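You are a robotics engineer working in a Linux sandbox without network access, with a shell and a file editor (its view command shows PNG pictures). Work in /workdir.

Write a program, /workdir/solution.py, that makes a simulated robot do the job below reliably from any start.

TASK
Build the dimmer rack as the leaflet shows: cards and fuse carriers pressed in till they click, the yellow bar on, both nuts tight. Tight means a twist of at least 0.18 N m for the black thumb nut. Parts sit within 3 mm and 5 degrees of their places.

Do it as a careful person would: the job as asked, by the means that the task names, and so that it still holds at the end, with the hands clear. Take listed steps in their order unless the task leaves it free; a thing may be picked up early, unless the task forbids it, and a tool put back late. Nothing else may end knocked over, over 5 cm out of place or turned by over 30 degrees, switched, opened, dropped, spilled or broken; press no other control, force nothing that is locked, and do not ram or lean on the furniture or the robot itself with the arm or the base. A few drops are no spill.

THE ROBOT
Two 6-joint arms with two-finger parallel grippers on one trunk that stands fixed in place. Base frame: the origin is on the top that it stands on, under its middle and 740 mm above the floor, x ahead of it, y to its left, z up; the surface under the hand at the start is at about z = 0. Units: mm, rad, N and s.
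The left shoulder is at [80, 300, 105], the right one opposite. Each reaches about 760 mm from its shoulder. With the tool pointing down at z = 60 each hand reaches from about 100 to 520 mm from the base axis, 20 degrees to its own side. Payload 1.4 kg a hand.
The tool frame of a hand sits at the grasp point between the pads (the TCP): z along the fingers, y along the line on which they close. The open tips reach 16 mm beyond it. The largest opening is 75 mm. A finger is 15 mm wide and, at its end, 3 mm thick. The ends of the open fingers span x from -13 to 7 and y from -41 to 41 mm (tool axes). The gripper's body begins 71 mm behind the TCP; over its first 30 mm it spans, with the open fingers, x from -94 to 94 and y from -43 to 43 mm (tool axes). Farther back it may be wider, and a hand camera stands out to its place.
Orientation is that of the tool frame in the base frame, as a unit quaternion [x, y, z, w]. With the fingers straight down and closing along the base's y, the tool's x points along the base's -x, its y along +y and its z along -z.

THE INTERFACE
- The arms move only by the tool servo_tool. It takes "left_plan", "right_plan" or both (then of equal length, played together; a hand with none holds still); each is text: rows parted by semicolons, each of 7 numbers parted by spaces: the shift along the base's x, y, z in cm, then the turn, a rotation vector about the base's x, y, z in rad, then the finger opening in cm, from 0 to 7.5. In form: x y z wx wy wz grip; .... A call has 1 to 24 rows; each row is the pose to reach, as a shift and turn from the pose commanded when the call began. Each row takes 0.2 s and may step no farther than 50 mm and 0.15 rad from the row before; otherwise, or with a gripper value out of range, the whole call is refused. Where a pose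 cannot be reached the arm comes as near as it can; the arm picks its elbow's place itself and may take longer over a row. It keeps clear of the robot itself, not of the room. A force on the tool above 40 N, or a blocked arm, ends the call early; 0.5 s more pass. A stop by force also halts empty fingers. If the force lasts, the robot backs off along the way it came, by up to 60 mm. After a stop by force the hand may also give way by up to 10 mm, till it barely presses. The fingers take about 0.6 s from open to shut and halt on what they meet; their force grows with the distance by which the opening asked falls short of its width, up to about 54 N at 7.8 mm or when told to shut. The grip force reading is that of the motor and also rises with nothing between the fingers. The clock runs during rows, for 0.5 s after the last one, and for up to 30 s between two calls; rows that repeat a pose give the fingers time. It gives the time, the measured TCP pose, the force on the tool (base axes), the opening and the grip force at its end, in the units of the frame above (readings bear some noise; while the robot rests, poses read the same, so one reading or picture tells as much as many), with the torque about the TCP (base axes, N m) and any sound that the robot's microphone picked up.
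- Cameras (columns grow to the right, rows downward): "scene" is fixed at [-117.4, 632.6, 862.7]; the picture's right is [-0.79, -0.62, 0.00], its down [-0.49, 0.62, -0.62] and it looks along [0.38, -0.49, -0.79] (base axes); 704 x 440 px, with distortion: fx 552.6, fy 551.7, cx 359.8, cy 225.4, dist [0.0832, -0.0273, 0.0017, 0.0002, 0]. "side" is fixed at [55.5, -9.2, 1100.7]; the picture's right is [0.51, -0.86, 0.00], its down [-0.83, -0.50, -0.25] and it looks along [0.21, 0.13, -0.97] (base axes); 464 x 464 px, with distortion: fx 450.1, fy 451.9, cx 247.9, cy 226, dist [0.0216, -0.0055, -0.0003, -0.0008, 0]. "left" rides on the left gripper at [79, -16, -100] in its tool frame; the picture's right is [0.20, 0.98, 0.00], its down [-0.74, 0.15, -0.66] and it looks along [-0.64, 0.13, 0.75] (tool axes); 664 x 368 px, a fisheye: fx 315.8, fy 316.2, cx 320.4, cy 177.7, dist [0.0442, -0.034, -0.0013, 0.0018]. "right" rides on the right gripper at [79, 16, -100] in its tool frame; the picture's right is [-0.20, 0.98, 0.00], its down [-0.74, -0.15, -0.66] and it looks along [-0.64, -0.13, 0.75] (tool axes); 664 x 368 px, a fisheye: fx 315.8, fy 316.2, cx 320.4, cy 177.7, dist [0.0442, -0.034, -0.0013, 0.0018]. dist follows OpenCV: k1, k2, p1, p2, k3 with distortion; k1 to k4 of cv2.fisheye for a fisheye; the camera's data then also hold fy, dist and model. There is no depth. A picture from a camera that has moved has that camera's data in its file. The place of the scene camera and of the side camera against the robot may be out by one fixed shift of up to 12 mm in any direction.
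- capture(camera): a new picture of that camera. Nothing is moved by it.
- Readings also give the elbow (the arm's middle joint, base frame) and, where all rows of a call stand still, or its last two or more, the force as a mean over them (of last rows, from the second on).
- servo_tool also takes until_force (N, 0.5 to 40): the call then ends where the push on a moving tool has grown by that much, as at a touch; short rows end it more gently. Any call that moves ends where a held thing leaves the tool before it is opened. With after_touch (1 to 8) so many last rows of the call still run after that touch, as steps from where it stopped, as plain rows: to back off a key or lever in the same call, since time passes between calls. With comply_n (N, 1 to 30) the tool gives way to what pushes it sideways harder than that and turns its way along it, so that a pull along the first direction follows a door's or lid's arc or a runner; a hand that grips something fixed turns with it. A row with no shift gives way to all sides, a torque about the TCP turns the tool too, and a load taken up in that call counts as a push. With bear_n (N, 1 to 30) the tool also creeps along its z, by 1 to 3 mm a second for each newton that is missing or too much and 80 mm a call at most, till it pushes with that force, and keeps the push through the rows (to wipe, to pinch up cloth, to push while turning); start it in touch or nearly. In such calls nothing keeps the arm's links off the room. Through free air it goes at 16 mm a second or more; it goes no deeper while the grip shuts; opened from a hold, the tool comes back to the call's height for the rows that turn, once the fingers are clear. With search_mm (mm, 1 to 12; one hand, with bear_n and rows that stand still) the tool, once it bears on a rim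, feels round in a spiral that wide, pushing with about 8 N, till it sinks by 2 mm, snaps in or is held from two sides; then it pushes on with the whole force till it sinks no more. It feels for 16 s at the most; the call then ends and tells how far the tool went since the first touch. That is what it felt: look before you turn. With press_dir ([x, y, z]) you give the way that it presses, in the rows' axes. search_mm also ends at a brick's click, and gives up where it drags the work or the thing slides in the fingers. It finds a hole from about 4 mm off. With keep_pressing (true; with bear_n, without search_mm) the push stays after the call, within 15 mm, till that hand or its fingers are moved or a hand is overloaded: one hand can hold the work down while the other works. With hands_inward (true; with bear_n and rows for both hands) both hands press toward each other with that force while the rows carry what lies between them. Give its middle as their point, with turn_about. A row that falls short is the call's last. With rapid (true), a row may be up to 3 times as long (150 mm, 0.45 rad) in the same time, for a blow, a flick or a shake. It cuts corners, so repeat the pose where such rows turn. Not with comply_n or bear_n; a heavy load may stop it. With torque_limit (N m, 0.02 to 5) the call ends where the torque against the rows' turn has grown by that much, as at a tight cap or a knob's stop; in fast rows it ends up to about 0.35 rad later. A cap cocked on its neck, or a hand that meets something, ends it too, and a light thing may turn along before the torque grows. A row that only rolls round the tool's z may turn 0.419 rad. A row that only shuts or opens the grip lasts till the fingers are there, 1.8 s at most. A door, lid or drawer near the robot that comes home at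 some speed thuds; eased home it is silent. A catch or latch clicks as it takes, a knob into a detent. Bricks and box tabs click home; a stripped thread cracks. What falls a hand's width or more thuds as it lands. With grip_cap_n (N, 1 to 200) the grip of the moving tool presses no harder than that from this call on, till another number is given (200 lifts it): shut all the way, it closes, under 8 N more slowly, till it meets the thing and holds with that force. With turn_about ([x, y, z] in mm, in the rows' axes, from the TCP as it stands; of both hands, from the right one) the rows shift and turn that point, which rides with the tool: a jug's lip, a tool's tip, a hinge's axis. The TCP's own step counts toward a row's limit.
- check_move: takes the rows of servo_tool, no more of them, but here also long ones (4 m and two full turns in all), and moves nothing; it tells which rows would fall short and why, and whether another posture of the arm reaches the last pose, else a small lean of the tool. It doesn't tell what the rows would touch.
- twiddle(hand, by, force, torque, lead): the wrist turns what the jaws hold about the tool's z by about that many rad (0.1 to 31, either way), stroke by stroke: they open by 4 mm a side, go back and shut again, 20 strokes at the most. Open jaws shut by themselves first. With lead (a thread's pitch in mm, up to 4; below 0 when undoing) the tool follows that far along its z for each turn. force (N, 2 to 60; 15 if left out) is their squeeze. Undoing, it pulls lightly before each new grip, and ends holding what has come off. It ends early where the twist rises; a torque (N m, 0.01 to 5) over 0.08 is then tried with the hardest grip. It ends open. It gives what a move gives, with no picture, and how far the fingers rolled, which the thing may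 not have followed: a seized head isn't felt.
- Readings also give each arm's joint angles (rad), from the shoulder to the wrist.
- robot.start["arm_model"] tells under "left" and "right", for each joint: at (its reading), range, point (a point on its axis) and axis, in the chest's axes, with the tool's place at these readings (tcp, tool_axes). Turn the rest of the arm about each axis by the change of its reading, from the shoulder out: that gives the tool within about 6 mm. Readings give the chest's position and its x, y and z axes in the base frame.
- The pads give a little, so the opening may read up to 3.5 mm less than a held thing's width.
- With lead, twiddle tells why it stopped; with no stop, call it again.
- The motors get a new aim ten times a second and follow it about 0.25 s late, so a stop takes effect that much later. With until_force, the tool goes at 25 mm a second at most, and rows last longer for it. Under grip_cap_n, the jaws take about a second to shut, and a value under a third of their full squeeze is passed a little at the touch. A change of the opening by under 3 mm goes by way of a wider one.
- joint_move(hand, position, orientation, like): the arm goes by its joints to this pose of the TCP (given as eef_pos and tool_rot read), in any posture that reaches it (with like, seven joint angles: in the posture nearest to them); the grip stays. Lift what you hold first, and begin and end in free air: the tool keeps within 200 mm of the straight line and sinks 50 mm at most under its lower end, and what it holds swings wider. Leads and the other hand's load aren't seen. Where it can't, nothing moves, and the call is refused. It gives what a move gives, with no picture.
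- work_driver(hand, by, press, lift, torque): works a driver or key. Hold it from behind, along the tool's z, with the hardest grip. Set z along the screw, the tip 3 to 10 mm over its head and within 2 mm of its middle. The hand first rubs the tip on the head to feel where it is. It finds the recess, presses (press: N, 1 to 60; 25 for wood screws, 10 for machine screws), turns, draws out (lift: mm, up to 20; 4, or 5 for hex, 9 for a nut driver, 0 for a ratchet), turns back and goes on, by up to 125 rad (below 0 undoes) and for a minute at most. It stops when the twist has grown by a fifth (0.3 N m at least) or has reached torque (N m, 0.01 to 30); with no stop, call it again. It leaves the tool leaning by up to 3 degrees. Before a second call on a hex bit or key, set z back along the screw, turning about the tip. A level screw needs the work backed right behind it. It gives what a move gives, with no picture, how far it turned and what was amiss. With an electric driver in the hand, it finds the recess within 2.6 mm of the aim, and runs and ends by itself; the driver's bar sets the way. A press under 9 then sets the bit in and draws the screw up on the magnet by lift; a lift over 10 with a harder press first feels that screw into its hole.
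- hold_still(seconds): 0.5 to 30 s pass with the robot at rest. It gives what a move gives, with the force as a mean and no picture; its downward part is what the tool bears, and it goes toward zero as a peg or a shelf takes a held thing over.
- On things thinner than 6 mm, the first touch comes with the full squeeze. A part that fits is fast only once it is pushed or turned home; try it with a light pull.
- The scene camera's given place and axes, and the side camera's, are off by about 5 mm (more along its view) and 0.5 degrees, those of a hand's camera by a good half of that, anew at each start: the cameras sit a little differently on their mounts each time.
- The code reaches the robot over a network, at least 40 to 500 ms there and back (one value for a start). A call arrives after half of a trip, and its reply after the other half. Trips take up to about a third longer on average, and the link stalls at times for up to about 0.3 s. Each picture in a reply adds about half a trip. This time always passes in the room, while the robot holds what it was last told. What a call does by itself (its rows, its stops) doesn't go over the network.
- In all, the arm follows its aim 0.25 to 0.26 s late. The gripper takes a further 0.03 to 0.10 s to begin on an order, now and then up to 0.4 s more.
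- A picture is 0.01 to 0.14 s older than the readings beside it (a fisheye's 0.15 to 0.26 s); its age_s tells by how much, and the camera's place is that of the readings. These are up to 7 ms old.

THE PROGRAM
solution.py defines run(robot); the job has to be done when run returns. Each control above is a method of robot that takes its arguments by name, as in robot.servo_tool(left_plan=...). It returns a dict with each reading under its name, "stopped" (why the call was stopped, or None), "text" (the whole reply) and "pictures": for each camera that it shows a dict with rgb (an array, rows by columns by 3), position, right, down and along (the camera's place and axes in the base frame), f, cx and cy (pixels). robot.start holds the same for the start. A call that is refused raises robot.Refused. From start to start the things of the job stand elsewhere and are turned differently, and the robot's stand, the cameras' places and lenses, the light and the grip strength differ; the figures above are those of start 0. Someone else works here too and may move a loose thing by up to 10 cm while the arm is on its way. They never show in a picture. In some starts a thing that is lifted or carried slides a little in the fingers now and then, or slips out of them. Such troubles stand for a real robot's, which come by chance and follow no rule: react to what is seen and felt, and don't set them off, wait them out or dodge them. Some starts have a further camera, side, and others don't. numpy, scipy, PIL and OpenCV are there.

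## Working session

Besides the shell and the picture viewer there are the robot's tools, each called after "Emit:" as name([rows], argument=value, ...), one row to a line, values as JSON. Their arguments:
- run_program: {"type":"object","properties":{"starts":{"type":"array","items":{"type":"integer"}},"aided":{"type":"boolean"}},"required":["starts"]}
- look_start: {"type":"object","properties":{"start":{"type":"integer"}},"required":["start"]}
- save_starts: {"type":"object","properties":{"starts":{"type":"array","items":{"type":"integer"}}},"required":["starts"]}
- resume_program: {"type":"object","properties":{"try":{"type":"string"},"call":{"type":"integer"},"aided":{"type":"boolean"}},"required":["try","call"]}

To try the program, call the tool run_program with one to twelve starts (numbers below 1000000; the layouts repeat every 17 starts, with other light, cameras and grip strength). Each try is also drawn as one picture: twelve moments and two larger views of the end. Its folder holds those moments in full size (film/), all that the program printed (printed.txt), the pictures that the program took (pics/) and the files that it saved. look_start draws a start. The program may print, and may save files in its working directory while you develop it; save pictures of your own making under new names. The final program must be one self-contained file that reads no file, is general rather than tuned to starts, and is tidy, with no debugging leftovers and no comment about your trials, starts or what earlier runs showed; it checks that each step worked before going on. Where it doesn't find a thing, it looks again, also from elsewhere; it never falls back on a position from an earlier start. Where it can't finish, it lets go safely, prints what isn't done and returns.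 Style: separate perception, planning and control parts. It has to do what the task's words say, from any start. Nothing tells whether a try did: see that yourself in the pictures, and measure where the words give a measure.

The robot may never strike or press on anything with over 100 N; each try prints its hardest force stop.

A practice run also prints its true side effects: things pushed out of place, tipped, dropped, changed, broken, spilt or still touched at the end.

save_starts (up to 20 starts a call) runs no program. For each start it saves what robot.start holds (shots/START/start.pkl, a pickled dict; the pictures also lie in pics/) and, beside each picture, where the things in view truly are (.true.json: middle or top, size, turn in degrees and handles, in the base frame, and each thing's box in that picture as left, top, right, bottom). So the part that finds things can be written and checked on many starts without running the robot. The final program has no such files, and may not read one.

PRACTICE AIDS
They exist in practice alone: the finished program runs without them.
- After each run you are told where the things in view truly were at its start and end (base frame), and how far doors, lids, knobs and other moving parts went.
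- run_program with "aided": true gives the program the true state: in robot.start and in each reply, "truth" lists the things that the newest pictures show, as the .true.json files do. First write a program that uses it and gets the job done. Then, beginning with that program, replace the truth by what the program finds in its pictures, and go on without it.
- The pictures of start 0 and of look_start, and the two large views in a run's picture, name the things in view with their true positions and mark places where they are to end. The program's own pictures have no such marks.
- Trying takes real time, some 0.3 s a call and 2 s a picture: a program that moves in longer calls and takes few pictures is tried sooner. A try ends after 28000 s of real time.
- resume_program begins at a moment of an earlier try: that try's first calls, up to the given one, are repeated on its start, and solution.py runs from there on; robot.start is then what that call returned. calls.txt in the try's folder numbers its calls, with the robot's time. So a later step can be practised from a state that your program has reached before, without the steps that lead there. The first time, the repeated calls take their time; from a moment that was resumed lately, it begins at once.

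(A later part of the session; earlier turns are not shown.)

```bash
cd /workdir && cat src/b_shapes.py src/e_scene.py
```

```text
# =====================================================================================
# Shapes of the kit, the bench and the robot, as unions of convex solids.
# The world frame lies on the bench under the middle of the kitting board, x ahead, z up.
# =====================================================================================

BOARD, MAT, GREY, BLACK, BLUE, RED, GREEN, PCB, YELLOW, GOLD, ORANGE, PINK, METAL, HOLE, ANY = range(15)


class Solid:
    """A convex solid. Its corners give its faces and edges; the top face may have a colour of its own."""

    def __init__(self, corners, colour, top=None, round_=False, traced=True):
        self.corners, self.traced = np.asarray(corners, float), traced
        planes = ConvexHull(self.corners).equations
        self.planes = planes[np.sort(np.unique(planes.round(4) + 0.0, axis=0, return_index=True)[1])]
        self.on_face = np.abs(self.corners @ self.planes[:, :3].T + self.planes[:, 3]).T < 1e-3
        self.colours = np.where(self.planes[:, 2] > 0.99, colour if top is None else top, colour)
        self.edges = []
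        for i, j in zip(*np.where(np.triu(self.on_face.astype(int) @ self.on_face.T, 1) == 2)):
            a, b = self.corners[self.on_face[i] & self.on_face[j]]
            smooth = round_ and self.planes[i, :3] @ self.planes[j, :3] > 0.8
            self.edges.append((a, b, self.planes[i, :3], self.planes[j, :3], smooth))

    def surface(self, step, rng):
        """Points spread over the faces: place, normal, colour and the area that each stands for."""
        rows = []
        for plane, on, colour in zip(self.planes, self.on_face, self.colours):
            corners = self.corners[on]
            along = max((corners[k] - corners[k - 1] for k in range(len(corners))), key=np.linalg.norm)
            along = min((b - a for a, b, n1, n2, _ in self.edges if max(n1 @ plane[:3], n2 @ plane[:3]) > 0.999),
                        key=lambda edge: -abs(unit(edge) @ along))
            axes = frame(plane[:3], along)
            flat = corners @ axes
            low, size = flat.min(axis=0), np.ptp(flat, axis=0)
            counts = np.maximum(np.round(size[:2] / step), 1).astype(int)
            grid = (np.stack(np.meshgrid(*map(np.arange, counts)), -1).reshape(-1, 2)
                    + rng.uniform(0.15, 0.85, (counts.prod(), 2)))
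            points = (low + np.c_[grid * size[:2] / counts, np.zeros(len(grid))]) @ axes.T
            inside = (points @ self.planes[:, :3].T + self.planes[:, 3]).max(axis=1) < 1e-2
            rows += [(*p, *plane[:3], colour, size[0] * size[1] / len(grid)) for p in points[inside]]
        return rows


def box(x, y, z, colour, **more):
    return Solid([(a, b, c) for a in x for b in y for c in z], colour, **more)


def cylinder(x, y, radius, z, colour, sides=16, **more):
    angles = np.arange(sides) * 2 * math.pi / sides
    radius *= 2 / (1 + math.cos(math.pi / sides))
    return Solid([(x + radius * math.cos(a), y + radius * math.sin(a), c) for a in angles for c in z],
                 colour, round_=True, **more)


class Body:
    """A rigid thing: its solids, points along its edges, and rays and distances against it."""

    def __init__(self, solids, edge_step=4.0):
        self.solids = solids
        self.planes = np.concatenate([s.planes for s in solids]).astype(np.float32)
        self.colours = np.concatenate([s.colours for s in solids])
        self.first = np.cumsum([0] + [len(s.planes) for s in solids])
        self.low = np.array([s.corners.min(axis=0) for s in solids])
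        self.high = np.array([s.corners.max(axis=0) for s in solids])
        self.corners = np.concatenate([s.corners for s in solids])
        self.middle = (self.low.min(axis=0) + self.high.max(axis=0)) / 2
        self.radius = np.linalg.norm(self.corners - self.middle, axis=1).max()
        rows = np.zeros((0, 13))
        for a, b, n1, n2, smooth in (edge for s in solids if s.traced for edge in s.edges):
            count = max(int(round(np.linalg.norm(b - a) / edge_step)), 1)
            points = a + np.outer((np.arange(count) + 0.5) / count, b - a)
            rows = np.r_[rows, np.c_[points, np.tile(np.r_[unit(b - a), n1, n2, smooth], (count, 1))]]
        rows = rows[self.distance(rows[:, :3] + 0.2 * (rows[:, 6:9] + rows[:, 9:12]), 2.0) > 0]
        self.edge, self.tangent, self.smooth = rows[:, :3], rows[:, 3:6], rows[:, 12] > 0
        self.sides = rows[:, 6:12].reshape(-1, 2, 3)

    def distance(self, points, within=60.0):
        """Signed distance of points from the body (never too large), at most the given bound."""
        flat = np.asarray(points, np.float32).reshape(-1, 3)
        best = np.full(len(flat), within, np.float32)
        if len(flat):
            x, y, z = np.ascontiguousarray(flat.T)
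            low, high = self.low - within, self.high + within
            for k in np.where(((low < flat.max(axis=0)) & (high > flat.min(axis=0))).all(axis=1))[0]:
                near = np.flatnonzero((z < high[k, 2]) & (y > low[k, 1]) & (y < high[k, 1])
                                      & (x > low[k, 0]) & (x < high[k, 0]) & (z > low[k, 2]))
                planes = self.planes[self.first[k]:self.first[k + 1]]
                outside = planes[:, :3] @ flat[near].T + planes[:, 3:]
                if len(planes) == 6:
                    depth = np.linalg.norm(np.maximum(outside, 0), axis=0) + np.minimum(outside.max(axis=0), 0)
                else:
                    depth = outside.max(axis=0)
                best[near] = np.minimum(best[near], depth)
        return best.reshape(np.shape(points)[:-1])

    def cast(self, origin, rays):
        """How far unit rays from one point go till they meet the body, and which face they meet."""
        depth, face = np.full(len(rays), np.inf), np.zeros(len(rays), int)
        rays = np.asarray(rays, np.float32)
        to_solid = (self.low + self.high) / 2 - origin
        spare = (to_solid ** 2).sum(axis=1) - ((self.high - self.low) ** 2).sum(axis=1) / 4
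        aimed = to_solid.astype(np.float32) @ rays.T > np.where(spare > 0, np.sqrt(abs(spare)), -np.inf)[:, None]
        for k in np.where(aimed.any(axis=1))[0]:
            near = np.flatnonzero(aimed[k])
            planes = self.planes[self.first[k]:self.first[k + 1]]
            slope = planes[:, :3] @ rays[near].T + 1e-12
            reach = -(planes[:, :3] @ origin + planes[:, 3])[:, None] / slope
            entry = np.where(slope < 0, reach, -np.inf)
            enters = entry.max(axis=0)
            hit = (enters > 0) & (enters < np.where(slope > 0, reach, np.inf).min(axis=0)) & (enters < depth[near])
            depth[near[hit]], face[near[hit]] = enters[hit], self.first[k] + entry[:, hit].argmax(axis=0)
        return depth, face


class Skin:
    """Points on the outside of a body, and the area that each shows when seen from each of many sides."""

    def __init__(self, body, step, keep=None):
        rng = np.random.default_rng(0)
        rows = np.array([row for solid in body.solids for row in solid.surface(step, rng)])
        rows = rows[body.distance(rows[:, :3] + 0.3 * rows[:, 3:6], 2.0) > 0]
        rows = np.float32(rows if keep is None else rows[keep(rows[:, :3], rows[:, 3:6], rows[:, 7])])
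        self.points, self.normals, self.colours = rows[:, :3], rows[:, 3:6], rows[:, 6].astype(np.int32)
        height, around = np.linspace(-0.995, 0.995, 200), np.arange(200) * 2.39996
        self.sides = np.c_[np.sqrt(1 - height ** 2)[:, None] * np.c_[np.cos(around), np.sin(around)], height]
        eyes = body.middle + 2000 * self.sides
        self.middle, self.areas = body.middle, rows[:, 7] * np.array(
            [body.cast(eye, unit(self.points + 0.3 * self.normals - eye))[0]
             > np.linalg.norm(self.points - eye, axis=1) - 2 for eye in eyes])


SLOT_X, SLOT_Y, SEAT_Z = -24.0, (60.0, 30.0, 0.0, -30.0, -60.0), 22.0
RACK_TOP, GUIDE_TOP = 102.5, 100.0
STUDS, STUD_TOP = ((-68.0, 104.5), (-68.0, -104.5)), 123.0
SOCKETS, SOCKET_TOP = ((-112.0, 50.0), (-112.0, 0.0), (-112.0, -50.0)), 52.0
BOARD_TOP = 8.0
HANDLE, HANDLE_HALF = np.array([10.0, 0.0, 90.0]), np.array([21.7, 5.6, 10.0])


def fixture_solids():
    """The kitting board with its holders, and the rack's case on it."""
    solids = [box((-150, 150), (-380, 380), (0, BOARD_TOP), BLACK, top=BOARD),
              box((-132, 32), (-120, 120), (BOARD_TOP, 19), GREY),
              box((-130, -80), (-100, 100), (18, 28), GREY),
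              box((-80, -76), (-80, 80), (18, GUIDE_TOP), GREY, top=METAL),
              box((28, 32), (-80, 80), (18, GUIDE_TOP), GREY, top=METAL),
              box((-76, 28), (-80, 80), (18, 20), PCB, traced=False)]
    for side in (1, -1):
        solids.append(box((-80, 32), (79.5 * side, 120 * side), (18, RACK_TOP), GREY))
        for x in ((-139, -112), (13, 39)):
            solids.append(box(x, (101 * side, 127 * side), (BOARD_TOP, 14), GREY, traced=False))
    solids += [cylinder(x, y, 2.8, (RACK_TOP, STUD_TOP), METAL, sides=12) for x, y in STUDS]
    solids += [cylinder(x, y, 10.2, (28, SOCKET_TOP), BLACK) for x, y in SOCKETS]
    solids += [box(x, (y + side * 4, y + side * 8), (20, GUIDE_TOP), METAL)
               for y in SLOT_Y for side in (1, -1) for x in ((-76, -70.5), (22.5, 28))]
    solids += [box((x - 6, x + 6), (y - 6.6, y + 6.6), (BOARD_TOP, 44), GREY)
               for y in (310, 250, 190, -190, -250) for x in (45, -55)]
    solids += [box((-134, -106), (y - 4, y + 4), (BOARD_TOP, 22), GREY, traced=False) for y in (182, 322)]
    solids += [cylinder(-115, y, 11, (BOARD_TOP, 32), PINK) for y in (-265, -305, -345)]
    solids += [cylinder(-115, y, 2.5, (BOARD_TOP, 20), GREY, sides=8, traced=False) for y in (-165, -220)]
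    return solids


def card_solids(colour, *components):
    """A card upright: x along its plate, y out of its solder side, z up from the end of its connector."""
    return [box((-50, 50), (-0.9, 0.9), (8, 78), PCB),
            box((-36, 12), (-1.2, 1.2), (0, 8), GOLD),
            box((-56, 56), (-13, 13), (78, 80), colour),
            box(*zip(HANDLE - HANDLE_HALF, HANDLE + HANDLE_HALF), colour),
            *(box(x, (-height, -0.9), z, tint, traced=False) for x, z, height, tint in components)]


FIXTURE = Body(fixture_solids(), edge_step=6.0)
ROOM = Body([box((-425, 425), (-600, 600), (-200, 0), MAT, traced=False),
             box((425, 900), (-1200, 1200), (-200, 1500), ANY, traced=False),
             box((-1200, 900), (-1200, -600), (-200, 1500), ANY, traced=False),
             box((-425, 425), (610, 1400), (-200, 120), ANY, traced=False),
             box((130, 425), (610, 1400), (0, 280), ANY, traced=False)])
LEAFLET = Body([Solid([(x, y, z) for y in (-210, 210) for x, z in ((-96, 0), (96, 0), (96, 265))],
                      ANY, traced=False)])
SHAPES = {
    "power card": Body(card_solids(RED, ((-34, -2), (30, 58), 12.5, BLUE), ((6, 32), (38, 50), 12, BLACK))),
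    "control card": Body(card_solids(GREEN, ((-36, 36), (22, 62), 4, ANY))),
    "triac card": Body(card_solids(BLUE, ((-31, -9), (39, 61), 11, ORANGE), ((-30, -10), (22, 30), 9, YELLOW),
                                   ((7, 33), (35, 60), 11, BLACK))),
    "fuse carrier": Body([cylinder(0, 0, 7.8, (22, 39.9), BLACK), cylinder(0, 0, 6.4, (39.9, 40), ORANGE),
                          cylinder(0, 0, 3.15, (5.5, 22), METAL, sides=12),
                          cylinder(0, 0, 3.15, (0, 5.5), ANY, sides=12, traced=False)], edge_step=2.5),
    "nut": Body([cylinder(0, 0, 12.8, (5, 14.95), BLACK, sides=20), cylinder(0, 0, 7, (0.05, 5), BLACK, sides=12),
                 cylinder(0, 0, 3.3, (0, 15), HOLE, sides=12)], edge_step=2.5),
    "bar": Body([box((-7, 7), (-118, 118), (0, 10), YELLOW)]
                + [cylinder(0, y, 3.5, (-0.05, 10.05), HOLE, sides=12) for _, y in STUDS]),
}
CARDS, ROUND = ("power card", "control card", "triac card"), ("fuse carrier", "nut")
KIT = {"control card": 1, "power card": 1, "triac card": 3, "bar": 1, "fuse carrier": 3, "nut": 2}

# The gripper in the tool's axes. A finger by levels: z, back, front and thickness.
FULL_OPENING, TIP, REACH = 75.0, 13.0, 14.0
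FINGER_LEVELS = np.array([(TIP, -6.5, 6.5, 2.0), (-15, -28.5, 7.8, 6.3), (-44, -54, 9.5, 18), (-66, -92, 13, 30)])
LEFT_MOUNT = pose(frame((-0.643, 0.133, 0.7541), (-0.7385, 0.153, -0.6567)), (79.0, -16.3, -100.4))
MOUNT = {"left": LEFT_MOUNT, "right": np.diag([1, -1, 1, 1.0]) @ LEFT_MOUNT @ np.diag([-1, 1, 1, 1.0])}


def finger_solids(side, out=0.0, grow=0.0, colour=ANY):
    return [Solid([(x, (y + out) * side, z + grow * (z == TIP)) for z, back, front, thick in FINGER_LEVELS[k:k + 2]
                   for x in (back - grow, front + grow) for y in (-grow, thick + grow)], colour, traced=k == 0)
            for k in range(3)]


@functools.cache
def gripper_balls(hand, opening):
    """Balls (x, y, z, radius) that fill the gripper of a hand, or of either one."""
    balls, z = [], REACH - 1.5
    while z > -62:
        back, front, thick = (np.interp(-z, -FINGER_LEVELS[:, 0], FINGER_LEVELS[:, k]) for k in (1, 2, 3))
        radius = max(thick / 2 + 0.3, 1.5)
        count = int(math.ceil((front - back - 2 * radius) / (1.3 * radius + 3))) + 1
        balls += [(x, side * (opening / 2 + radius), z, radius)
                  for x in np.linspace(back + radius, front - radius, count) for side in (1, -1)]
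        z -= 0.8 * radius + 3
    y = MOUNT[hand][1, 3] if hand else 0.0
    balls += [(x, b, -76, 17) for x in (-78, -56, -33, -10) for b in (-33, -11, 11, 33)]
    balls += [(-44, 0, c, 34) for c in (-108, -138, -168)] + [(x, y / 2, -112, 13) for x in (0, 20, 40, 60)]
    return np.array(balls + [(82, y + b, -110, 20) for b in (-7, 7)])


FINGERS = {side: Body(finger_solids(side, grow=0.7)) for side in (1, -1)}
OPEN_FINGERS = Body([s for side in (1, -1) for s in finger_solids(side, FULL_OPENING / 2, colour=BLACK)], 1.5)
PALM = Body([box((-92, 14), (-47, 47), (-90, -58), ANY), box((-78, -10), (-34, 34), (-200, -90), ANY)])
CAMERA_ARM = Body([box((-10, 66), (-20, 20), (-122, -102), ANY), box((62, 100), (-40, 40), (-128, -92), ANY)])
LINKS = [Body([box((-45, 45), (-42, 42), (-42, length + 42), ANY)])
         for length in (UPPER_ARM, math.hypot(*FOREARM), WRIST_LINK, 45.0)]
STAND = Body([cylinder(0, 0, 48, (0, 80), ANY, sides=10), box((-160, 32), (-32, 32), (80, 900), ANY)]
             + [solid for x, y, _ in ARM_BASE.values() for solid in (
                 box((x - 38, x + 38), (y - 102, y + 102), (0, 6), ANY), cylinder(x, y, 42, (0, 135), ANY, sides=10))])


def gripper_things(tool, gap):
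    return [(PALM, tool)] + [(FINGERS[side], tool @ shift(y=side * gap / 2)) for side in (1, -1)]


def link_ends(hand, q):
    """Both ends of each link of the arm, the pitch axis, and the tool's pose."""
    points, axes, tool = arm_chain(hand, q)
    motor = points[..., 3:, :] + 45.0 * axes[..., 4:5, :]
    return points, np.concatenate([points[..., 1:, :], motor], axis=-2), axes[..., 1, :], tool


# =====================================================================================
# Perception, part 4: the scene as it is believed to be, and looking at it
# =====================================================================================

BOARD_GUESS = (360.0, 0.0, 0.0)
BENCH_LOW, BENCH_HIGH = np.array([-340.0, -570.0, 6.0]), np.array([215.0, 560.0, 130.0])


class Part:
    """A part, its pose, and how firmly that is known (as an information matrix)."""

    def __init__(self, kind, T, information):
        self.kind, self.body, self.T, self.information, self.place = kind, SHAPES[kind], T, information, None


class Scene:
    """The arms, the parts found so far, and room that is kept clear because it hasn't been seen yet."""

    def __init__(self, robot):
        self.rng, self.arms, self.parts = np.random.default_rng(0), {}, []
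        self.models = {hand: ArmModel(hand, shift(*-np.array(BOARD_GUESS))) for hand in HANDS}
        for hand in HANDS:
            self.arms[hand] = Arm(robot, hand, self.models[hand], self.arms)
        self.lens = {hand: Lens(robot.start["pictures"][hand]) for hand in HANDS}
        self.white, self.leaflet, self.unseen, self.masks = {}, [], [], {}

    def holder(self, part):
        return next((arm for arm in self.arms.values() if arm.load is part), None)

    def pose_of(self, part):
        arm = self.holder(part)
        return arm.tool @ arm.hold if arm else part.T

    def middle_of(self, part):
        return apply(self.pose_of(part), part.body.middle)

    def loose(self, without=()):
        """The leaflet and the parts, as bodies with poses."""
        return self.leaflet + [(part.body, self.pose_of(part)) for part in self.parts if part not in without]

    def things(self, without=()):
        """All but the arms."""
        return FLOOR + [(STAND, self.models["left"].base)] + self.loose(without)

    def obstacles(self, hand, without=()):
        other = self.arms[other_hand(hand)]
        return (self.things(list(without) + [self.arms[hand].load]) + self.unseen
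                + other.model.things(other.q, other.gap))

    def missing(self):
        return {kind: count - sum(part.kind == kind for part in self.parts) for kind, count in KIT.items()}

    def free_cells(self, hand, gap):
        """The cells of a camera's picture that its own gripper leaves free, with some room to spare."""
        key = (hand, round(gap / 3))
        if key not in self.masks:
            lens, mount = self.lens[hand], self.models[hand].mount
            depth = cast(gripper_things(ORIGIN, gap), mount[:3, 3], lens.cell_rays.reshape(-1, 3) @ mount[:3, :3].T)[0]
            self.masks[key] = ndimage.minimum_filter(np.isinf(depth).reshape(lens.cell_used.shape) & lens.cell_used, 7)
        return self.masks[key]

    def snap(self, hand):
        """A new view, placed by the arm's model alone."""
        rgb = np.array(self.arms[hand].picture()["rgb"], np.uint8)
        view = View(rgb, self.lens[hand], hand, {h: (arm.q, arm.gap) for h, arm in self.arms.items()})
        view.white = self.white.get(hand)
        place_view(view, self.models)
        return view

    def look(self, hand):
        """A new view, checked against the fixture; the arm's model learns from it."""
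        view, model = self.snap(hand), self.models[hand]
        share = sight_fixture(view, self.loose(), (8, 5, 3, 2) if len(model.sightings) < 8 else (5, 3, 2))
        if view.sighting:
            log('      look', hand, 'share %.2f' % share, 'off', six(inv(view.camera) @ view.sighting[0]) * [1, 1, 1, 57, 57, 57])  # DEV
            model.sightings.append(sighting_row(view))
            model.refit()
            place_view(view, self.models)
        return view

    def calibrate(self, views):
        """Finds the fixture and first models of the arms from a few views. Tells whether it has."""
        def set_white():
            for hand in HANDS:
                self.white[hand] = board_white([v for v in views if v.hand == hand])
            for view in views:
                view.white = self.white[view.hand]

        set_white()
        search_fixture(views, self.models, self.rng)
        for reaches in ((14, 9, 5, 3), (6, 4, 3, 2)):
            for view in views:
                view.sighting = None
                place_view(view, self.models)
            set_white()
            shares = [sight_fixture(view, [], reaches) for view in views]
            for hand, model in self.models.items():
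                model.sightings = [sighting_row(v) for v in views if v.hand == hand and v.sighting]
                if model.sightings:
                    model.refit()
        for view in views:
            place_view(view, self.models)
        return np.median(shares) > 0.4 and min(len(model.sightings) for model in self.models.values()) >= 2

    def find_missing(self, views, low=BENCH_LOW, high=BENCH_HIGH):
        """Adds the missing parts that the views show within a box."""
        for view in views:
            place_view(view, self.models)
        clues = [Evidence(view, FLOOR) for view in views]
        self.leaflet = self.leaflet or [(LEAFLET, find_leaflet(clues, self.rng))]
        for guess in find_parts(clues, self.missing(), self.loose(), np.maximum(low, BENCH_LOW),
                                np.minimum(high, BENCH_HIGH), self.rng):
            self.parts.append(Part(guess.kind, guess.T, guess.information))
            log('   found', guess.kind, self.middle_of(self.parts[-1]), 'tilt %.0f gain %.2f share %.2f' % (np.degrees(np.arccos(guess.T[2, 2])), guess.gain, guess.share))  # DEV

    def locate(self, part, views, mm=0.7, rad=0.012):
        """Measures a part anew; it is thought to have stayed put within so much. Tells whether it was seen."""
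        T, others, middle = self.pose_of(part), self.loose([part]), part.body.middle
        clues = [Evidence(view, FLOOR + others) for view in views]
        guess = Guess(part.kind, T, clues, others, loosened(part.information, spring_at(middle, mm, rad)))
        log('      locate', part.kind, 'gain %.2f share %.2f cells %d' % (guess.gain, guess.share, guess.cells), 'by', about(middle) @ six(inv(T) @ guess.T) * [1, 1, 1, 57, 57, 57])  # DEV
        if not guess.sound or guess.share < 0.7:
            starts = T @ shift(*middle) @ small(self.rng.normal(0, 1, (200, 6)) * np.repeat([4, 0.15], 3)) @ shift(*-middle)
            rivals = [Guess(part.kind, P, clues, others, rest=T)
                      for P in search_poses(part.kind, np.r_[[T], starts], clues, self.rng, not self.holder(part))]
            guess = max(rivals + [guess], key=lambda g: g.merit * (1.15 if g is guess else 1.0))
            log('      again ', part.kind, 'gain %.2f share %.2f cells %d' % (guess.gain, guess.share, guess.cells), 'by', about(middle) @ six(inv(T) @ guess.T) * [1, 1, 1, 57, 57, 57])  # DEV
        if guess.gain < 0.4 or guess.share < 0.35:
            return False
        if part.kind in ROUND:
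            guess.T = pose(frame(guess.T[:3, 2], T[:3, 1]), guess.T[:3, 3])
        part.T, part.information, arm = guess.T, guess.information, self.holder(part)
        if arm:
            arm.hold = inv(arm.tool) @ guess.T
        return True
```

```bash
cd /workdir && cat src/d_calib.py src/d_find.py dev/hooks.py dev/build.py
```

```text
# =====================================================================================
# Perception, part 2: where the hands and their cameras truly are, learnt from the fixture
# =====================================================================================

WRIST_LIMIT = 1.35


class ArmModel:
    """Turns joint readings into true poses in the world. Its unknowns are the pose of the arm's foot,
    an offset and a sag of each joint, and the seat of the camera."""

    SPREAD = np.r_[[20] * 3, [0.02] * 3, [0.012] * 3, [0.04] * 3,
                   1e-6, 0.001, 0.002, 0.008, 0.01, 0.004, 2.5, 2.5, 5, [0.005] * 3]

    def __init__(self, hand, stand):
        self.hand, self.stand, self.sightings, self.finger_sighting = hand, stand, [], None
        self.adopt(np.zeros(len(self.SPREAD)))

    def adopt(self, x):
        self.x, self.base, self.mount = x, self.foot(x), MOUNT[self.hand] @ small(x[18:])

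    def foot(self, x):
        return self.stand @ shift(*ARM_BASE[self.hand]) @ small(x[..., :6]) @ shift(*-ARM_BASE[self.hand])

    def bend(self, q, x=None):
        """True joint angles less the read ones."""
        x = self.x if x is None else x
        return x[..., 6:12] + x[..., 12:18] * gravity_torques(self.hand, q)

    def tool(self, q):
        """The tool's true pose at these joint readings."""
        return self.base @ forward(self.hand, q + self.bend(q))

    def camera(self, q, x):
        return self.foot(x) @ forward(self.hand, q + self.bend(q, x)) @ MOUNT[self.hand] @ small(x[..., 18:])

    def joints(self, T):
        """The joint readings at which the tool truly has these poses, and how far they are from a limit."""
        true, margin = inverse(self.hand, inv(self.base) @ T)
        q = true - self.bend(true - self.x[6:12])
        read_margin = np.minimum(q - JOINT_LOW, JOINT_HIGH - q).min(axis=-1)
        return q, np.minimum(np.minimum(margin, read_margin), WRIST_LIMIT - abs(q[..., 4]))

    def things(self, q, gap):
        """The arm as bodies with poses."""
        starts, ends, axis, tool = link_ends(self.hand, q + self.bend(q))
        links = self.base @ pose(frame(ends - starts, axis + 0.01), starts)
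        return gripper_things(self.base @ tool, gap) + [(CAMERA_ARM, self.base @ tool)] + list(zip(LINKS, links))

    def refit(self):
        """Fits the unknowns to all sightings, trusting those less that don't go with the rest."""
        q, seen, weight = (np.array(column) for column in zip(*self.sightings))
        x, probes = self.x, np.r_[np.zeros((1, len(self.x))), np.diag(1e-3 * self.SPREAD)]
        for round_ in range(5):
            trials = (x + probes)[:, None]
            misfit, weights = six(seen @ inv(self.camera(q, trials))), weight
            if self.finger_sighting:
                mount, finger_weight = self.finger_sighting
                misfit = np.concatenate([misfit, six(mount @ inv(MOUNT[self.hand] @ small(trials[..., 18:])))], 1)
                weights = np.r_[weight, finger_weight[None]]
            slopes = np.moveaxis(misfit[1:] - misfit[0], 0, -1) / 1e-3
            strain = np.einsum("ni,nij,nj->n", misfit[0], weights, misfit[0])
            weights = weights / (1 + strain / max(12.0, 2 * np.median(strain)))[:, None, None]
            pull = np.einsum("nik,nij->kj", slopes, weights @ misfit[0][..., None])[:, 0] + x / self.SPREAD
            stiffness = np.einsum("nik,nil->kl", slopes, weights @ slopes) + np.eye(len(x))
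            x = x - self.SPREAD * np.linalg.solve(stiffness, pull)
        self.adopt(x)


def loosened(information, spring):
    """The information that is left when a measured pose hangs on a spring."""
    return information - information @ np.linalg.solve(information + spring, information)


def slack_at(camera):
    return spring_at(camera[:3, 3], 0.45, 0.0018)


def place_view(view, models):
    """Sets the view's camera from the arm's model and its own sighting, and the robot's parts in it."""
    q, gap = view.stances[view.hand]
    model = models[view.hand]
    view.camera = model.tool(q) @ model.mount
    if view.sighting:
        seen, information = view.sighting
        misfit = six(seen @ inv(view.camera))
        view.camera = small(np.linalg.solve(information + slack_at(view.camera), information @ misfit)) @ view.camera
    other = other_hand(view.hand)
    view.robot_parts = (gripper_things(view.camera @ inv(model.mount), gap) + model.things(q, gap)[4:6]
                        + models[other].things(*view.stances[other]) + [(STAND, model.base)])


def sight_fixture(view, others, reaches):
    """Measures the camera's pose against the fixture's edges. Gives the share of them that was found."""
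    spring = spring_at(view.camera[:3, 3], 2.0 * reaches[0], 0.006 * reaches[0])
    T, share, information = fit_pose(FIXTURE, ORIGIN, [view], [(ROOM, ORIGIN)] + others, reaches, spring)
    view.sighting = (inv(T) @ view.camera, information) if share > 0.25 else None
    return share


def sighting_row(view):
    seen, information = view.sighting
    return view.stances[view.hand][0], seen, loosened(information, slack_at(seen))


def sight_fingers(views, model):
    """Measures the camera's seat against the open fingers, in a picture from which the background is washed out."""
    washed = View(np.uint8(np.sort([v.rgb for v in views], axis=0)[len(views) // 2:].mean(axis=0)),
                  views[0].lens, model.hand, None)
    washed.white, washed.camera = views[0].white, model.mount
    spring = spring_at(model.mount[:3, 3], 5.0, 0.004)
    T, share, information = fit_pose(OPEN_FINGERS, ORIGIN, [washed], [], (12, 8, 5, 3, 2), spring)
    if share > 0.25:
        model.finger_sighting = (inv(T) @ washed.camera, loosened(information, spring_at(np.zeros(3), 0.3, 0.01)))
    return share


def board_white(views):
    """The colour that the lit board has for one camera."""
    samples = []
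    for view in views:
        rays = view.lens.cell_rays[::4, ::4].reshape(-1, 3) @ view.camera[:3, :3].T
        colour = cast([(FIXTURE, ORIGIN)] + view.robot_parts, view.camera[:3, 3], rays)[1]
        samples.append(view.rgb[::8, ::8].reshape(-1, 3)[colour == BOARD] + 1.0)
    samples = np.concatenate(samples)
    plain = samples[(abs(np.log(samples[:, 2] / samples[:, 0])) < 0.3)
                    & (abs(np.log(samples[:, 1] ** 2 / samples[:, 0] / samples[:, 2])) < 0.3)]
    low, high = np.percentile(plain[:, 1], (55, 90))
    return np.median(plain[(plain[:, 1] >= low) & (plain[:, 1] <= high)], axis=0)


def search_fixture(views, models, rng):
    """Finds the fixture by its colours, and with it the wrists' largest errors."""
    on_mat = Body(FIXTURE.solids + [box((-240, 200), (-480, 480), (-1, 0), MAT, traced=False)], edge_step=500.0)
    skin = Skin(on_mat, 30.0, lambda points, normals, areas: (areas > 300) & (normals[:, 2] > -0.5))
    clues = [Evidence(view, []) for view in views]
    for clue in clues:
        clue.fits = ndimage.uniform_filter(np.clip(clue.fits - clue.explained, -2.5, 2.5), (3, 3, 1))
        clue.explained[:] = 0

    def unknowns(states, hand):
        x = np.zeros((len(states), len(ArmModel.SPREAD)))
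        x[:, [0, 1, 2, 9, 10, 11]] = states[:, 3:9] if hand == "left" else states[:, 9:15]
        return x

    def placement(states):
        return pose(axis_turn(2, states[:, 2]), np.c_[states[:, :2], np.zeros(len(states))])

    def score(states):
        return sum(clue.weigh(skin, inv(models[v.hand].camera(v.stances[v.hand][0], unknowns(states, v.hand)))
                              @ placement(states))[0] for v, clue in zip(views, clues))

    guesses = np.array([(x, y, turn) + (0.0,) * 12 for x in range(-120, 121, 30) for y in range(-300, 301, 30)
                        for turn in (-0.2, 0.0, 0.2)])
    spread = np.r_[12, 12, 0.03, [5, 5, 5, 0.02, 0.02, 0.02] * 2]
    rounds = [(4, 40, 1.0)] * 3 + [(1, 80, size) for size in (1.0, 0.7, 0.7, 0.5, 0.5, 0.3, 0.3, 0.2, 0.2)]
    best = evolve(score, guesses, np.add, spread, rounds, rng)[0][:1]
    for hand, model in models.items():
        model.stand = inv(placement(best)[0]) @ model.stand
        model.adopt(unknowns(best, hand)[0])


# =====================================================================================
# Perception, part 3: finding the loose parts in several views at once
# =====================================================================================

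# The colour that gives each kind away, and where on the part it lies.
MARKS = {"control card": (GREEN, (6, 0, 84)), "power card": (RED, (6, 0, 84)), "triac card": (BLUE, (6, 0, 84)),
         "bar": (YELLOW, (0, 0, 7)), "fuse carrier": (BLACK, (0, 0, 31)), "nut": (BLACK, (0, 0, 9))}
SKINS = {kind: [Skin(body, step * (1.0 if body.radius > 30 else 0.4)) for step in (14.0, 6.0)]
         for kind, body in SHAPES.items()}
FLOOR = [(FIXTURE, ORIGIN), (ROOM, ORIGIN)]


def distance_from(things, points, within):
    return np.min([body.distance(apply(inv(T), points), within) for body, T in things], axis=0)


def above_floor(points):
    on_board = (abs(points[..., 0]) < 148) & (abs(points[..., 1]) < 378)
    return points[..., 2] - BOARD_TOP * on_board


def find_leaflet(clues, rng):
    """The pose of the leaflet on its stand behind the board, by its white page against the mat."""
    page = Skin(LEAFLET, 16.0, lambda points, normals, areas: (normals[:, 0] < -0.5) & (points[:, 2] < 90))
    page.colours[:] = BOARD

    def placement(states):
        return pose(axis_turn(2, states[:, 2]), np.c_[states[:, :2], np.zeros(len(states))])

    def score(states):
        return sum(clue.weigh(page, inv(clue.view.camera) @ placement(states))[0] for clue in clues)

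    guesses = np.array([(x, y, 0.0) for x in range(250, 331, 20) for y in range(-200, 201, 25)])
    rounds = [(3, 20, 1.0), (1, 40, 0.7), (1, 40, 0.5), (1, 40, 0.3)]
    return placement(evolve(score, guesses, np.add, np.array([10, 15, 0.05]), rounds, rng)[0])[0]


def shown_best(clues, point, count):
    """The views that have a point nearest and in plain sight."""
    around = point + np.r_[np.eye(3), -np.eye(3)[:2], [(0, 0, 0)]] * 12.0
    marks = []
    for clue in clues:
        cell, span = clue.cells(*apply(inv(clue.view.camera), around).T)
        marks.append(((span < clue.depth.ravel()[cell] + 4) / np.maximum(span, 200) ** 2).sum())
    return [clues[k] for k in np.argsort(marks)[::-1][:count] if marks[k] > 0]


def support(kind, poses, clues, fine=1):
    """How much better the views are explained with such a part at each of the poses, and over how many cells."""
    weighed = [clue.weigh(SKINS[kind][fine], inv(clue.view.camera) @ poses) for clue in clues]
    return np.sum(weighed, axis=0) if clues else np.zeros((2, len(poses)))


def seeds(clues, colour, low, high, tried):
    """The places within a box at which most views show a colour that nothing known explains."""
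    step = 6.0 if colour == BLACK else 8.0
    grid = np.float32(np.stack(np.meshgrid(*map(np.arange, low, high, [step] * 3), indexing="ij"), axis=-1))
    points, total, weights = grid.reshape(-1, 3), 0.0, 1.0
    for clue in clues:
        to_camera = np.float32(inv(clue.view.camera))
        cell, span = clue.cells(*(to_camera[:3, :3] @ points.T + to_camera[:3, 3:]))
        weight = (span < clue.depth.ravel()[cell] + 4) * np.minimum(350 / span, 1) ** 2
        gain = np.maximum(clue.gain(cell, colour), clue.gain(cell, ORANGE) if colour == BLACK else -1.5)
        total, weights = total + weight * np.maximum(gain, -1.5), weights + weight
    in_rack = (abs(points[:, 0] - SLOT_X) < 56) & (abs(points[:, 1]) < 120) & (points[:, 2] < GUIDE_TOP - 10)
    total = ndimage.uniform_filter((total / weights * ~in_rack).reshape(grid.shape[:3]), 2)
    peaks = np.flatnonzero((total == ndimage.maximum_filter(total, 5)) & (total > 0.25))
    return [point for point in points[peaks[np.argsort(-total.ravel()[peaks])]] - step / 2
            if all(np.linalg.norm(point - old) > 10 for old in tried)]


def starts_at(kind, seed, rng):
    """All ways in which a part might lie with its mark at a place."""
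    mark = np.array(MARKS[kind][1], float)
    if kind == "bar":
        turns = axis_turn(2, np.arange(60) * math.pi / 60)[:, None] @ axis_turn(1, np.arange(2) * math.pi / 2)
        return (pose(turns.reshape(-1, 1, 3, 3), seed)
                @ pose(p=np.outer(np.arange(-100, 101, 25), EY) - mark)).reshape(-1, 4, 4)
    turns = Rotation.random(1500 if kind in CARDS else 150, rng).as_matrix()
    poses = pose(np.r_[turns, axis_turn(2, np.arange(12) * math.pi / 6)], seed) @ shift(*-mark)
    return poses[np.argsort(abs(above_floor(apply(poses, SHAPES[kind].corners)).min(axis=1) - 2))[:700]]


def unlike(kind, poses, count):
    """The first few poses that differ clearly from all before them."""
    axes = poses[:, :3, 2:3] if kind in ROUND else poses[:, :3, :3]
    kept = []
    for k in range(len(poses)):
        if len(kept) < count and all((axes[k] * axes[j]).sum(axis=0).min() < 0.93 for j in kept):
            kept.append(k)
    return poses[kept]


def search_poses(kind, starts, clues, rng, resting=True):
    """A few unlike poses, near those given, that explain the views well."""
    body, mark = SHAPES[kind], np.array(MARKS[kind][1], float)
    probes, size = body.corners[ConvexHull(body.corners).vertices], np.ptp(body.corners, axis=0)

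    def score(poses, fine=0):
        height = above_floor(apply(poses, probes)).min(axis=1) * resting
        gain, cells = support(kind, poses, clues, fine)
        return gain - cells * (0.1 * np.maximum(-height - 1.5, 0) + 0.05 * np.clip(height - 1.5, 0, 3))

    def vary(poses, steps):
        pivot = mark + rng.uniform(0, 1.3) * (body.middle - mark)
        return poses @ shift(*pivot) @ small(steps) @ shift(*-pivot)

    spread = np.r_[2.5 + 0.04 * size, np.minimum(20 / np.maximum(np.roll(size, 1), np.roll(size, 2)), 0.3)]
    poses = unlike(kind, evolve(score, starts, vary, spread, [(40, 10, 1.0)], rng)[0], 14)
    poses = evolve(score, poses, vary, spread, [(14, 16, 0.9), (10, 20, 0.7), (7, 24, 0.6), (7, 24, 0.4)], rng)[0]
    return evolve(lambda poses: score(poses, 1), unlike(kind, poses, 3), vary, spread,
                  [(3, 16, 0.4), (3, 16, 0.3), (3, 16, 0.2), (2, 20, 0.15)], rng)[0]


def guesses_at(kind, seed, clues, others, rng):
    poses = search_poses(kind, starts_at(kind, seed, rng), clues, rng)
    if kind in ROUND:
        upright = shift(*apply(poses[0], MARKS[kind][1]) * (1, 1, 0))
        poses = np.r_[poses, [moved(upright, -above_floor(upright[:3, 3]) * EZ)]]
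    return [Guess(kind, T, clues, others) for T in poses]


class Guess:
    """A part as some views suggest it: fitted to their edges, and rated by these and by their colours."""

    def __init__(self, kind, T, clues, others, spring=None, rest=None, reaches=(6, 4, 2.5, 2)):
        self.kind, self.body, self.clues = kind, SHAPES[kind], clues
        spring = spring_at(self.body.middle, 4.0, 0.15) if spring is None else spring
        self.T, self.share, information = fit_pose(
            self.body, T, [clue.view for clue in clues[:5]], FLOOR + others, reaches, spring, rest)
        self.information = information + spring
        self.weigh()

    def weigh(self):
        gain, self.cells = support(self.kind, self.T[None], self.clues)[:, 0]
        self.gain = gain / (self.cells + 10)
        self.merit = self.gain * self.share * self.cells ** 0.25

    @property
    def sound(self):
        return self.gain > 0.7 and self.share > (0.63 if self.kind in ROUND else 0.55)


def find_parts(clues, wanted, known, low, high, rng):
    """Finds as many parts of each kind as are wanted within a box, the plainest first."""
    found, wanted, others = [], dict(wanted), list(known)
    for clue in clues:
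        clue.explain(known)
    for kinds in (CARDS + ("bar",), ("fuse carrier", "nut")):
        tried = []
        for _ in range(3):
            guesses = []
            for colour in sorted({MARKS[kind][0] for kind in kinds if wanted.get(kind)}):
                rivals = [kind for kind in kinds if MARKS[kind][0] == colour]
                top = np.minimum(high, (high[0], high[1], 70 if colour == BLACK else 130))
                count = sum(wanted.get(kind, 0) for kind in rivals) + 2
                for seed in seeds(clues, colour, low, top, tried if colour == BLACK else [])[:count]:
                    tried.append(seed)
                    guesses += [guess for kind in rivals
                                for guess in guesses_at(kind, seed, shown_best(clues, seed, 7), others, rng)]
            DEBUG.append([(g.kind, apply(g.T, g.body.middle).round(), round(np.degrees(np.arccos(g.T[2, 2]))), round(g.gain, 2), round(g.share, 2), round(g.cells), round(g.merit, 1)) for g in guesses])  # DEV
            while guesses:
                best = max(guesses, key=lambda guess: guess.merit * guess.sound)
                guesses = [guess for guess in guesses if guess is not best and guess.sound]
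                if best.sound and wanted.get(best.kind):
                    found.append(best)
                    wanted[best.kind] -= 1
                    others.append((best.body, best.T))
                    for clue in clues:
                        clue.explain(others)
                    for guess in guesses:
                        guess.weigh()
            if not any(wanted.get(kind) for kind in kinds):
                break
    return found
DEBUG = []  # DEV
# ---- development only: logs everything to files
import pickle,traceback,sys,time,base64,zlib
np.set_printoptions(precision=2,suppress=True,linewidth=200)
DEV=dict(views=[],calls=[],log=open('dev.txt','w'),n=0,scene=None,truth=None,t0=time.time(),points={})
RESUME=globals().get('RESUME');SUBSETS=globals().get('SUBSETS',{})
def log(*a):
    print('[%d c%d v%d cpu%.0f]'%(time.time()-DEV['t0'],DEV['n'],len(DEV['views']),time.process_time()),*a,file=DEV['log'],flush=True)
def true_of(word,near=None):
    return [(t['centre'],t.get('yaw'),t.get('tilt')) for t in DEV['truth'] or [] if word in t['name']]
class Spy:
    def __init__(s,r): s._r=r;s.start=dict(r.start);s.Refused=r.Refused;DEV['truth']=r.start.get('truth')
    def __getattr__(s,name):
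        def f(**kw):
            try: rep=getattr(s._r,name)(**kw)
            except s.Refused as e:
                log('REFUSED',name,str(e)[:300]);raise
            DEV['n']+=1
            if rep.get('truth'): DEV['truth']=rep['truth']
            DEV['calls'].append((name,kw,{k:v for k,v in rep.items() if k not in('pictures','text')}))
            if name!='capture':
                h=kw.get('hand') or('left' if 'left_plan' in kw else 'right')
                odd={k:v for k,v in rep.items() if not k.startswith(('left_','right_','chest','stop')) and k not in('pictures','text','truth','time') and 'joints allow' not in k}
                log('   ',name,h,{k:(v.count(';')+1 if k.endswith('plan') else v) for k,v in kw.items()},'t',rep.get('time'),'F',rep.get(h+'_mean force',rep.get(h+'_force')),'Mz',rep.get(h+'_ft_torque')[2],'gap',rep.get(h+'_finger_gap'),rep.get(h+'_finger_force'),rep['stopped'] or '',odd or '')
            return rep
        return f
_snap=Scene.snap
def snap(self,hand):
    DEV['scene']=self;v=_snap(self,hand);v.number=len(DEV['views']);v.truth=DEV['truth']
    v.parts=[(p.kind,self.pose_of(p)) for p in self.parts];v.call=DEV['n'];DEV['views'].append(v);return v
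Scene.snap=snap
def state(sc):
    return dict(models={h:dict(x=m.x,stand=m.stand,sightings=list(m.sightings),finger_sighting=m.finger_sighting) for h,m in sc.models.items()},leaflet=[T for _,T in sc.leaflet],white=dict(sc.white),
        parts=[{k:(v and v.name if k=='place' else v) for k,v in vars(p).items() if k!='body'} for p in sc.parts],lens=DEV['lens'],rng=sc.rng.bit_generator.state,
        arms={h:{k:(v and sc.parts.index(v) if k=='load' else list(v) if k=='offsets' else v) for k,v in vars(a).items() if k not in('robot','model','arms')} for h,a in sc.arms.items()})
def restore(sc,S):
    for h,m in sc.models.items():
        d=S['models'][h];m.stand=d['stand'];m.sightings=list(d['sightings']);m.finger_sighting=d['finger_sighting'];m.adopt(d['x'])
    sc.leaflet=[(LEAFLET,T) for T in S['leaflet']];sc.white=S['white'];sc.parts=[];sc.rng.bit_generator.state=S['rng']
    for d in S['parts']:
        p=Part(d['kind'],d['T'],d['information']);vars(p).update(d);p.place=next((q for q in PLACES if q.name==d['place']),None);sc.parts.append(p)
    for h,a in sc.arms.items():
        vars(a).update(S['arms'][h]);a.load=None if a.load is None else sc.parts[a.load]
def checkpoint(job,place):
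    DEV['points'][DEV['n']]=dict(state(job.scene),place=place.name);log('CHECKPOINT',place.name)
def dump():
    sc=DEV['scene']
    if sc is None: return
    pickle.dump(dict(state(sc),views=[dict(rgb=v.rgb,hand=v.hand,stances=v.stances,camera=v.camera,white=v.white,sighting=v.sighting,truth=v.truth,parts=v.parts,call=v.call) for v in DEV['views']],calls=DEV['calls'],points=DEV['points']),open('dev.pkl','wb'))
_run=run
def run(robot):
    spy=Spy(robot)
    if RESUME:
        S=pickle.loads(zlib.decompress(base64.b64decode(RESUME)));DEV['n']=S['n']
        spy.start['pictures']={h:dict(p,rgb=np.zeros((368,664,3))) for h,p in S['lens'].items()}
        def survey(self):
            restore(self.scene,S);DEV['scene']=self.scene
        Job.survey=survey
        del PLACES_TO_DO[:[p.name for p in PLACES_TO_DO].index(S['place'])]
        if S.get('only'): PLACES_TO_DO[:]=[p for p in PLACES_TO_DO if any(w in p.name for w in S['only'])]
    else:
        key=tuple(round(v) for v in robot.start['pictures']['scene']['position'])
        if key in SUBSETS: PLACES_TO_DO[:]=[p for w in SUBSETS[key] for p in PLACES if w in p.name]
    DEV['lens']={h:{k:spy.start['pictures'][h][k] for k in('f','fy','cx','cy','dist')} for h in HANDS}
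    try: _run(spy)
    except Exception: log(traceback.format_exc());print(traceback.format_exc()[-300:])
    dump();print('calls',DEV['n'],'views',len(DEV['views']),'cpu %.0f'%time.process_time(),'real %.0f'%(time.time()-DEV['t0']))
PLACES_TO_DO=list(PLACES)
def describe(G,g):
    T=G.T[g];return 'w%.0f@%s z%s x%s'%(G.width[g],apply(T,(0,0,10)).round(),T[:3,2].round(1),T[:3,0].round(1))
# build.py [hooks] [extra ...] [START=word,word ...] [RUN@CALL[=word,word]]
import glob,sys,pickle,base64,zlib
src=''.join(open(f).read() for f in sorted(glob.glob('/workdir/src/*.py')))
if len(sys.argv)==1: src=''.join(l for l in src.splitlines(True) if '# DEV' not in l)
subsets={}
for a in sys.argv[1:]:
    if '@' in a:
        a,_,only=a.partition('=');run,n=a.split('@');S=pickle.load(open(f'/workdir/runs/{run}/dev.pkl','rb'))['points'][int(n)];S['n']=int(n);S['only']=only and only.split(',')
        src+='\nRESUME=%r\n'%base64.b64encode(zlib.compress(pickle.dumps(S)))
    elif '=' in a:
        s,w=a.split('=');st=pickle.load(open(f'/workdir/shots/{s}/start.pkl','rb'));subsets[tuple(round(v) for v in st['pictures']['scene']['position'])]=w.split(',')
if subsets: src+='\nSUBSETS=%r\n'%subsets
if 'hooks' in sys.argv: src=src.replace('for place in PLACES:\n            log(','for place in PLACES_TO_DO:\n            log(')
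for a in sys.argv[1:]:
    if '@' not in a and '=' not in a: src+='\n\n'+open(f'/workdir/dev/{a}.py').read()
open('/workdir/solution.py','w').write(src)
compile(src,'solution.py','exec');print(len(src.splitlines()),'lines')
```

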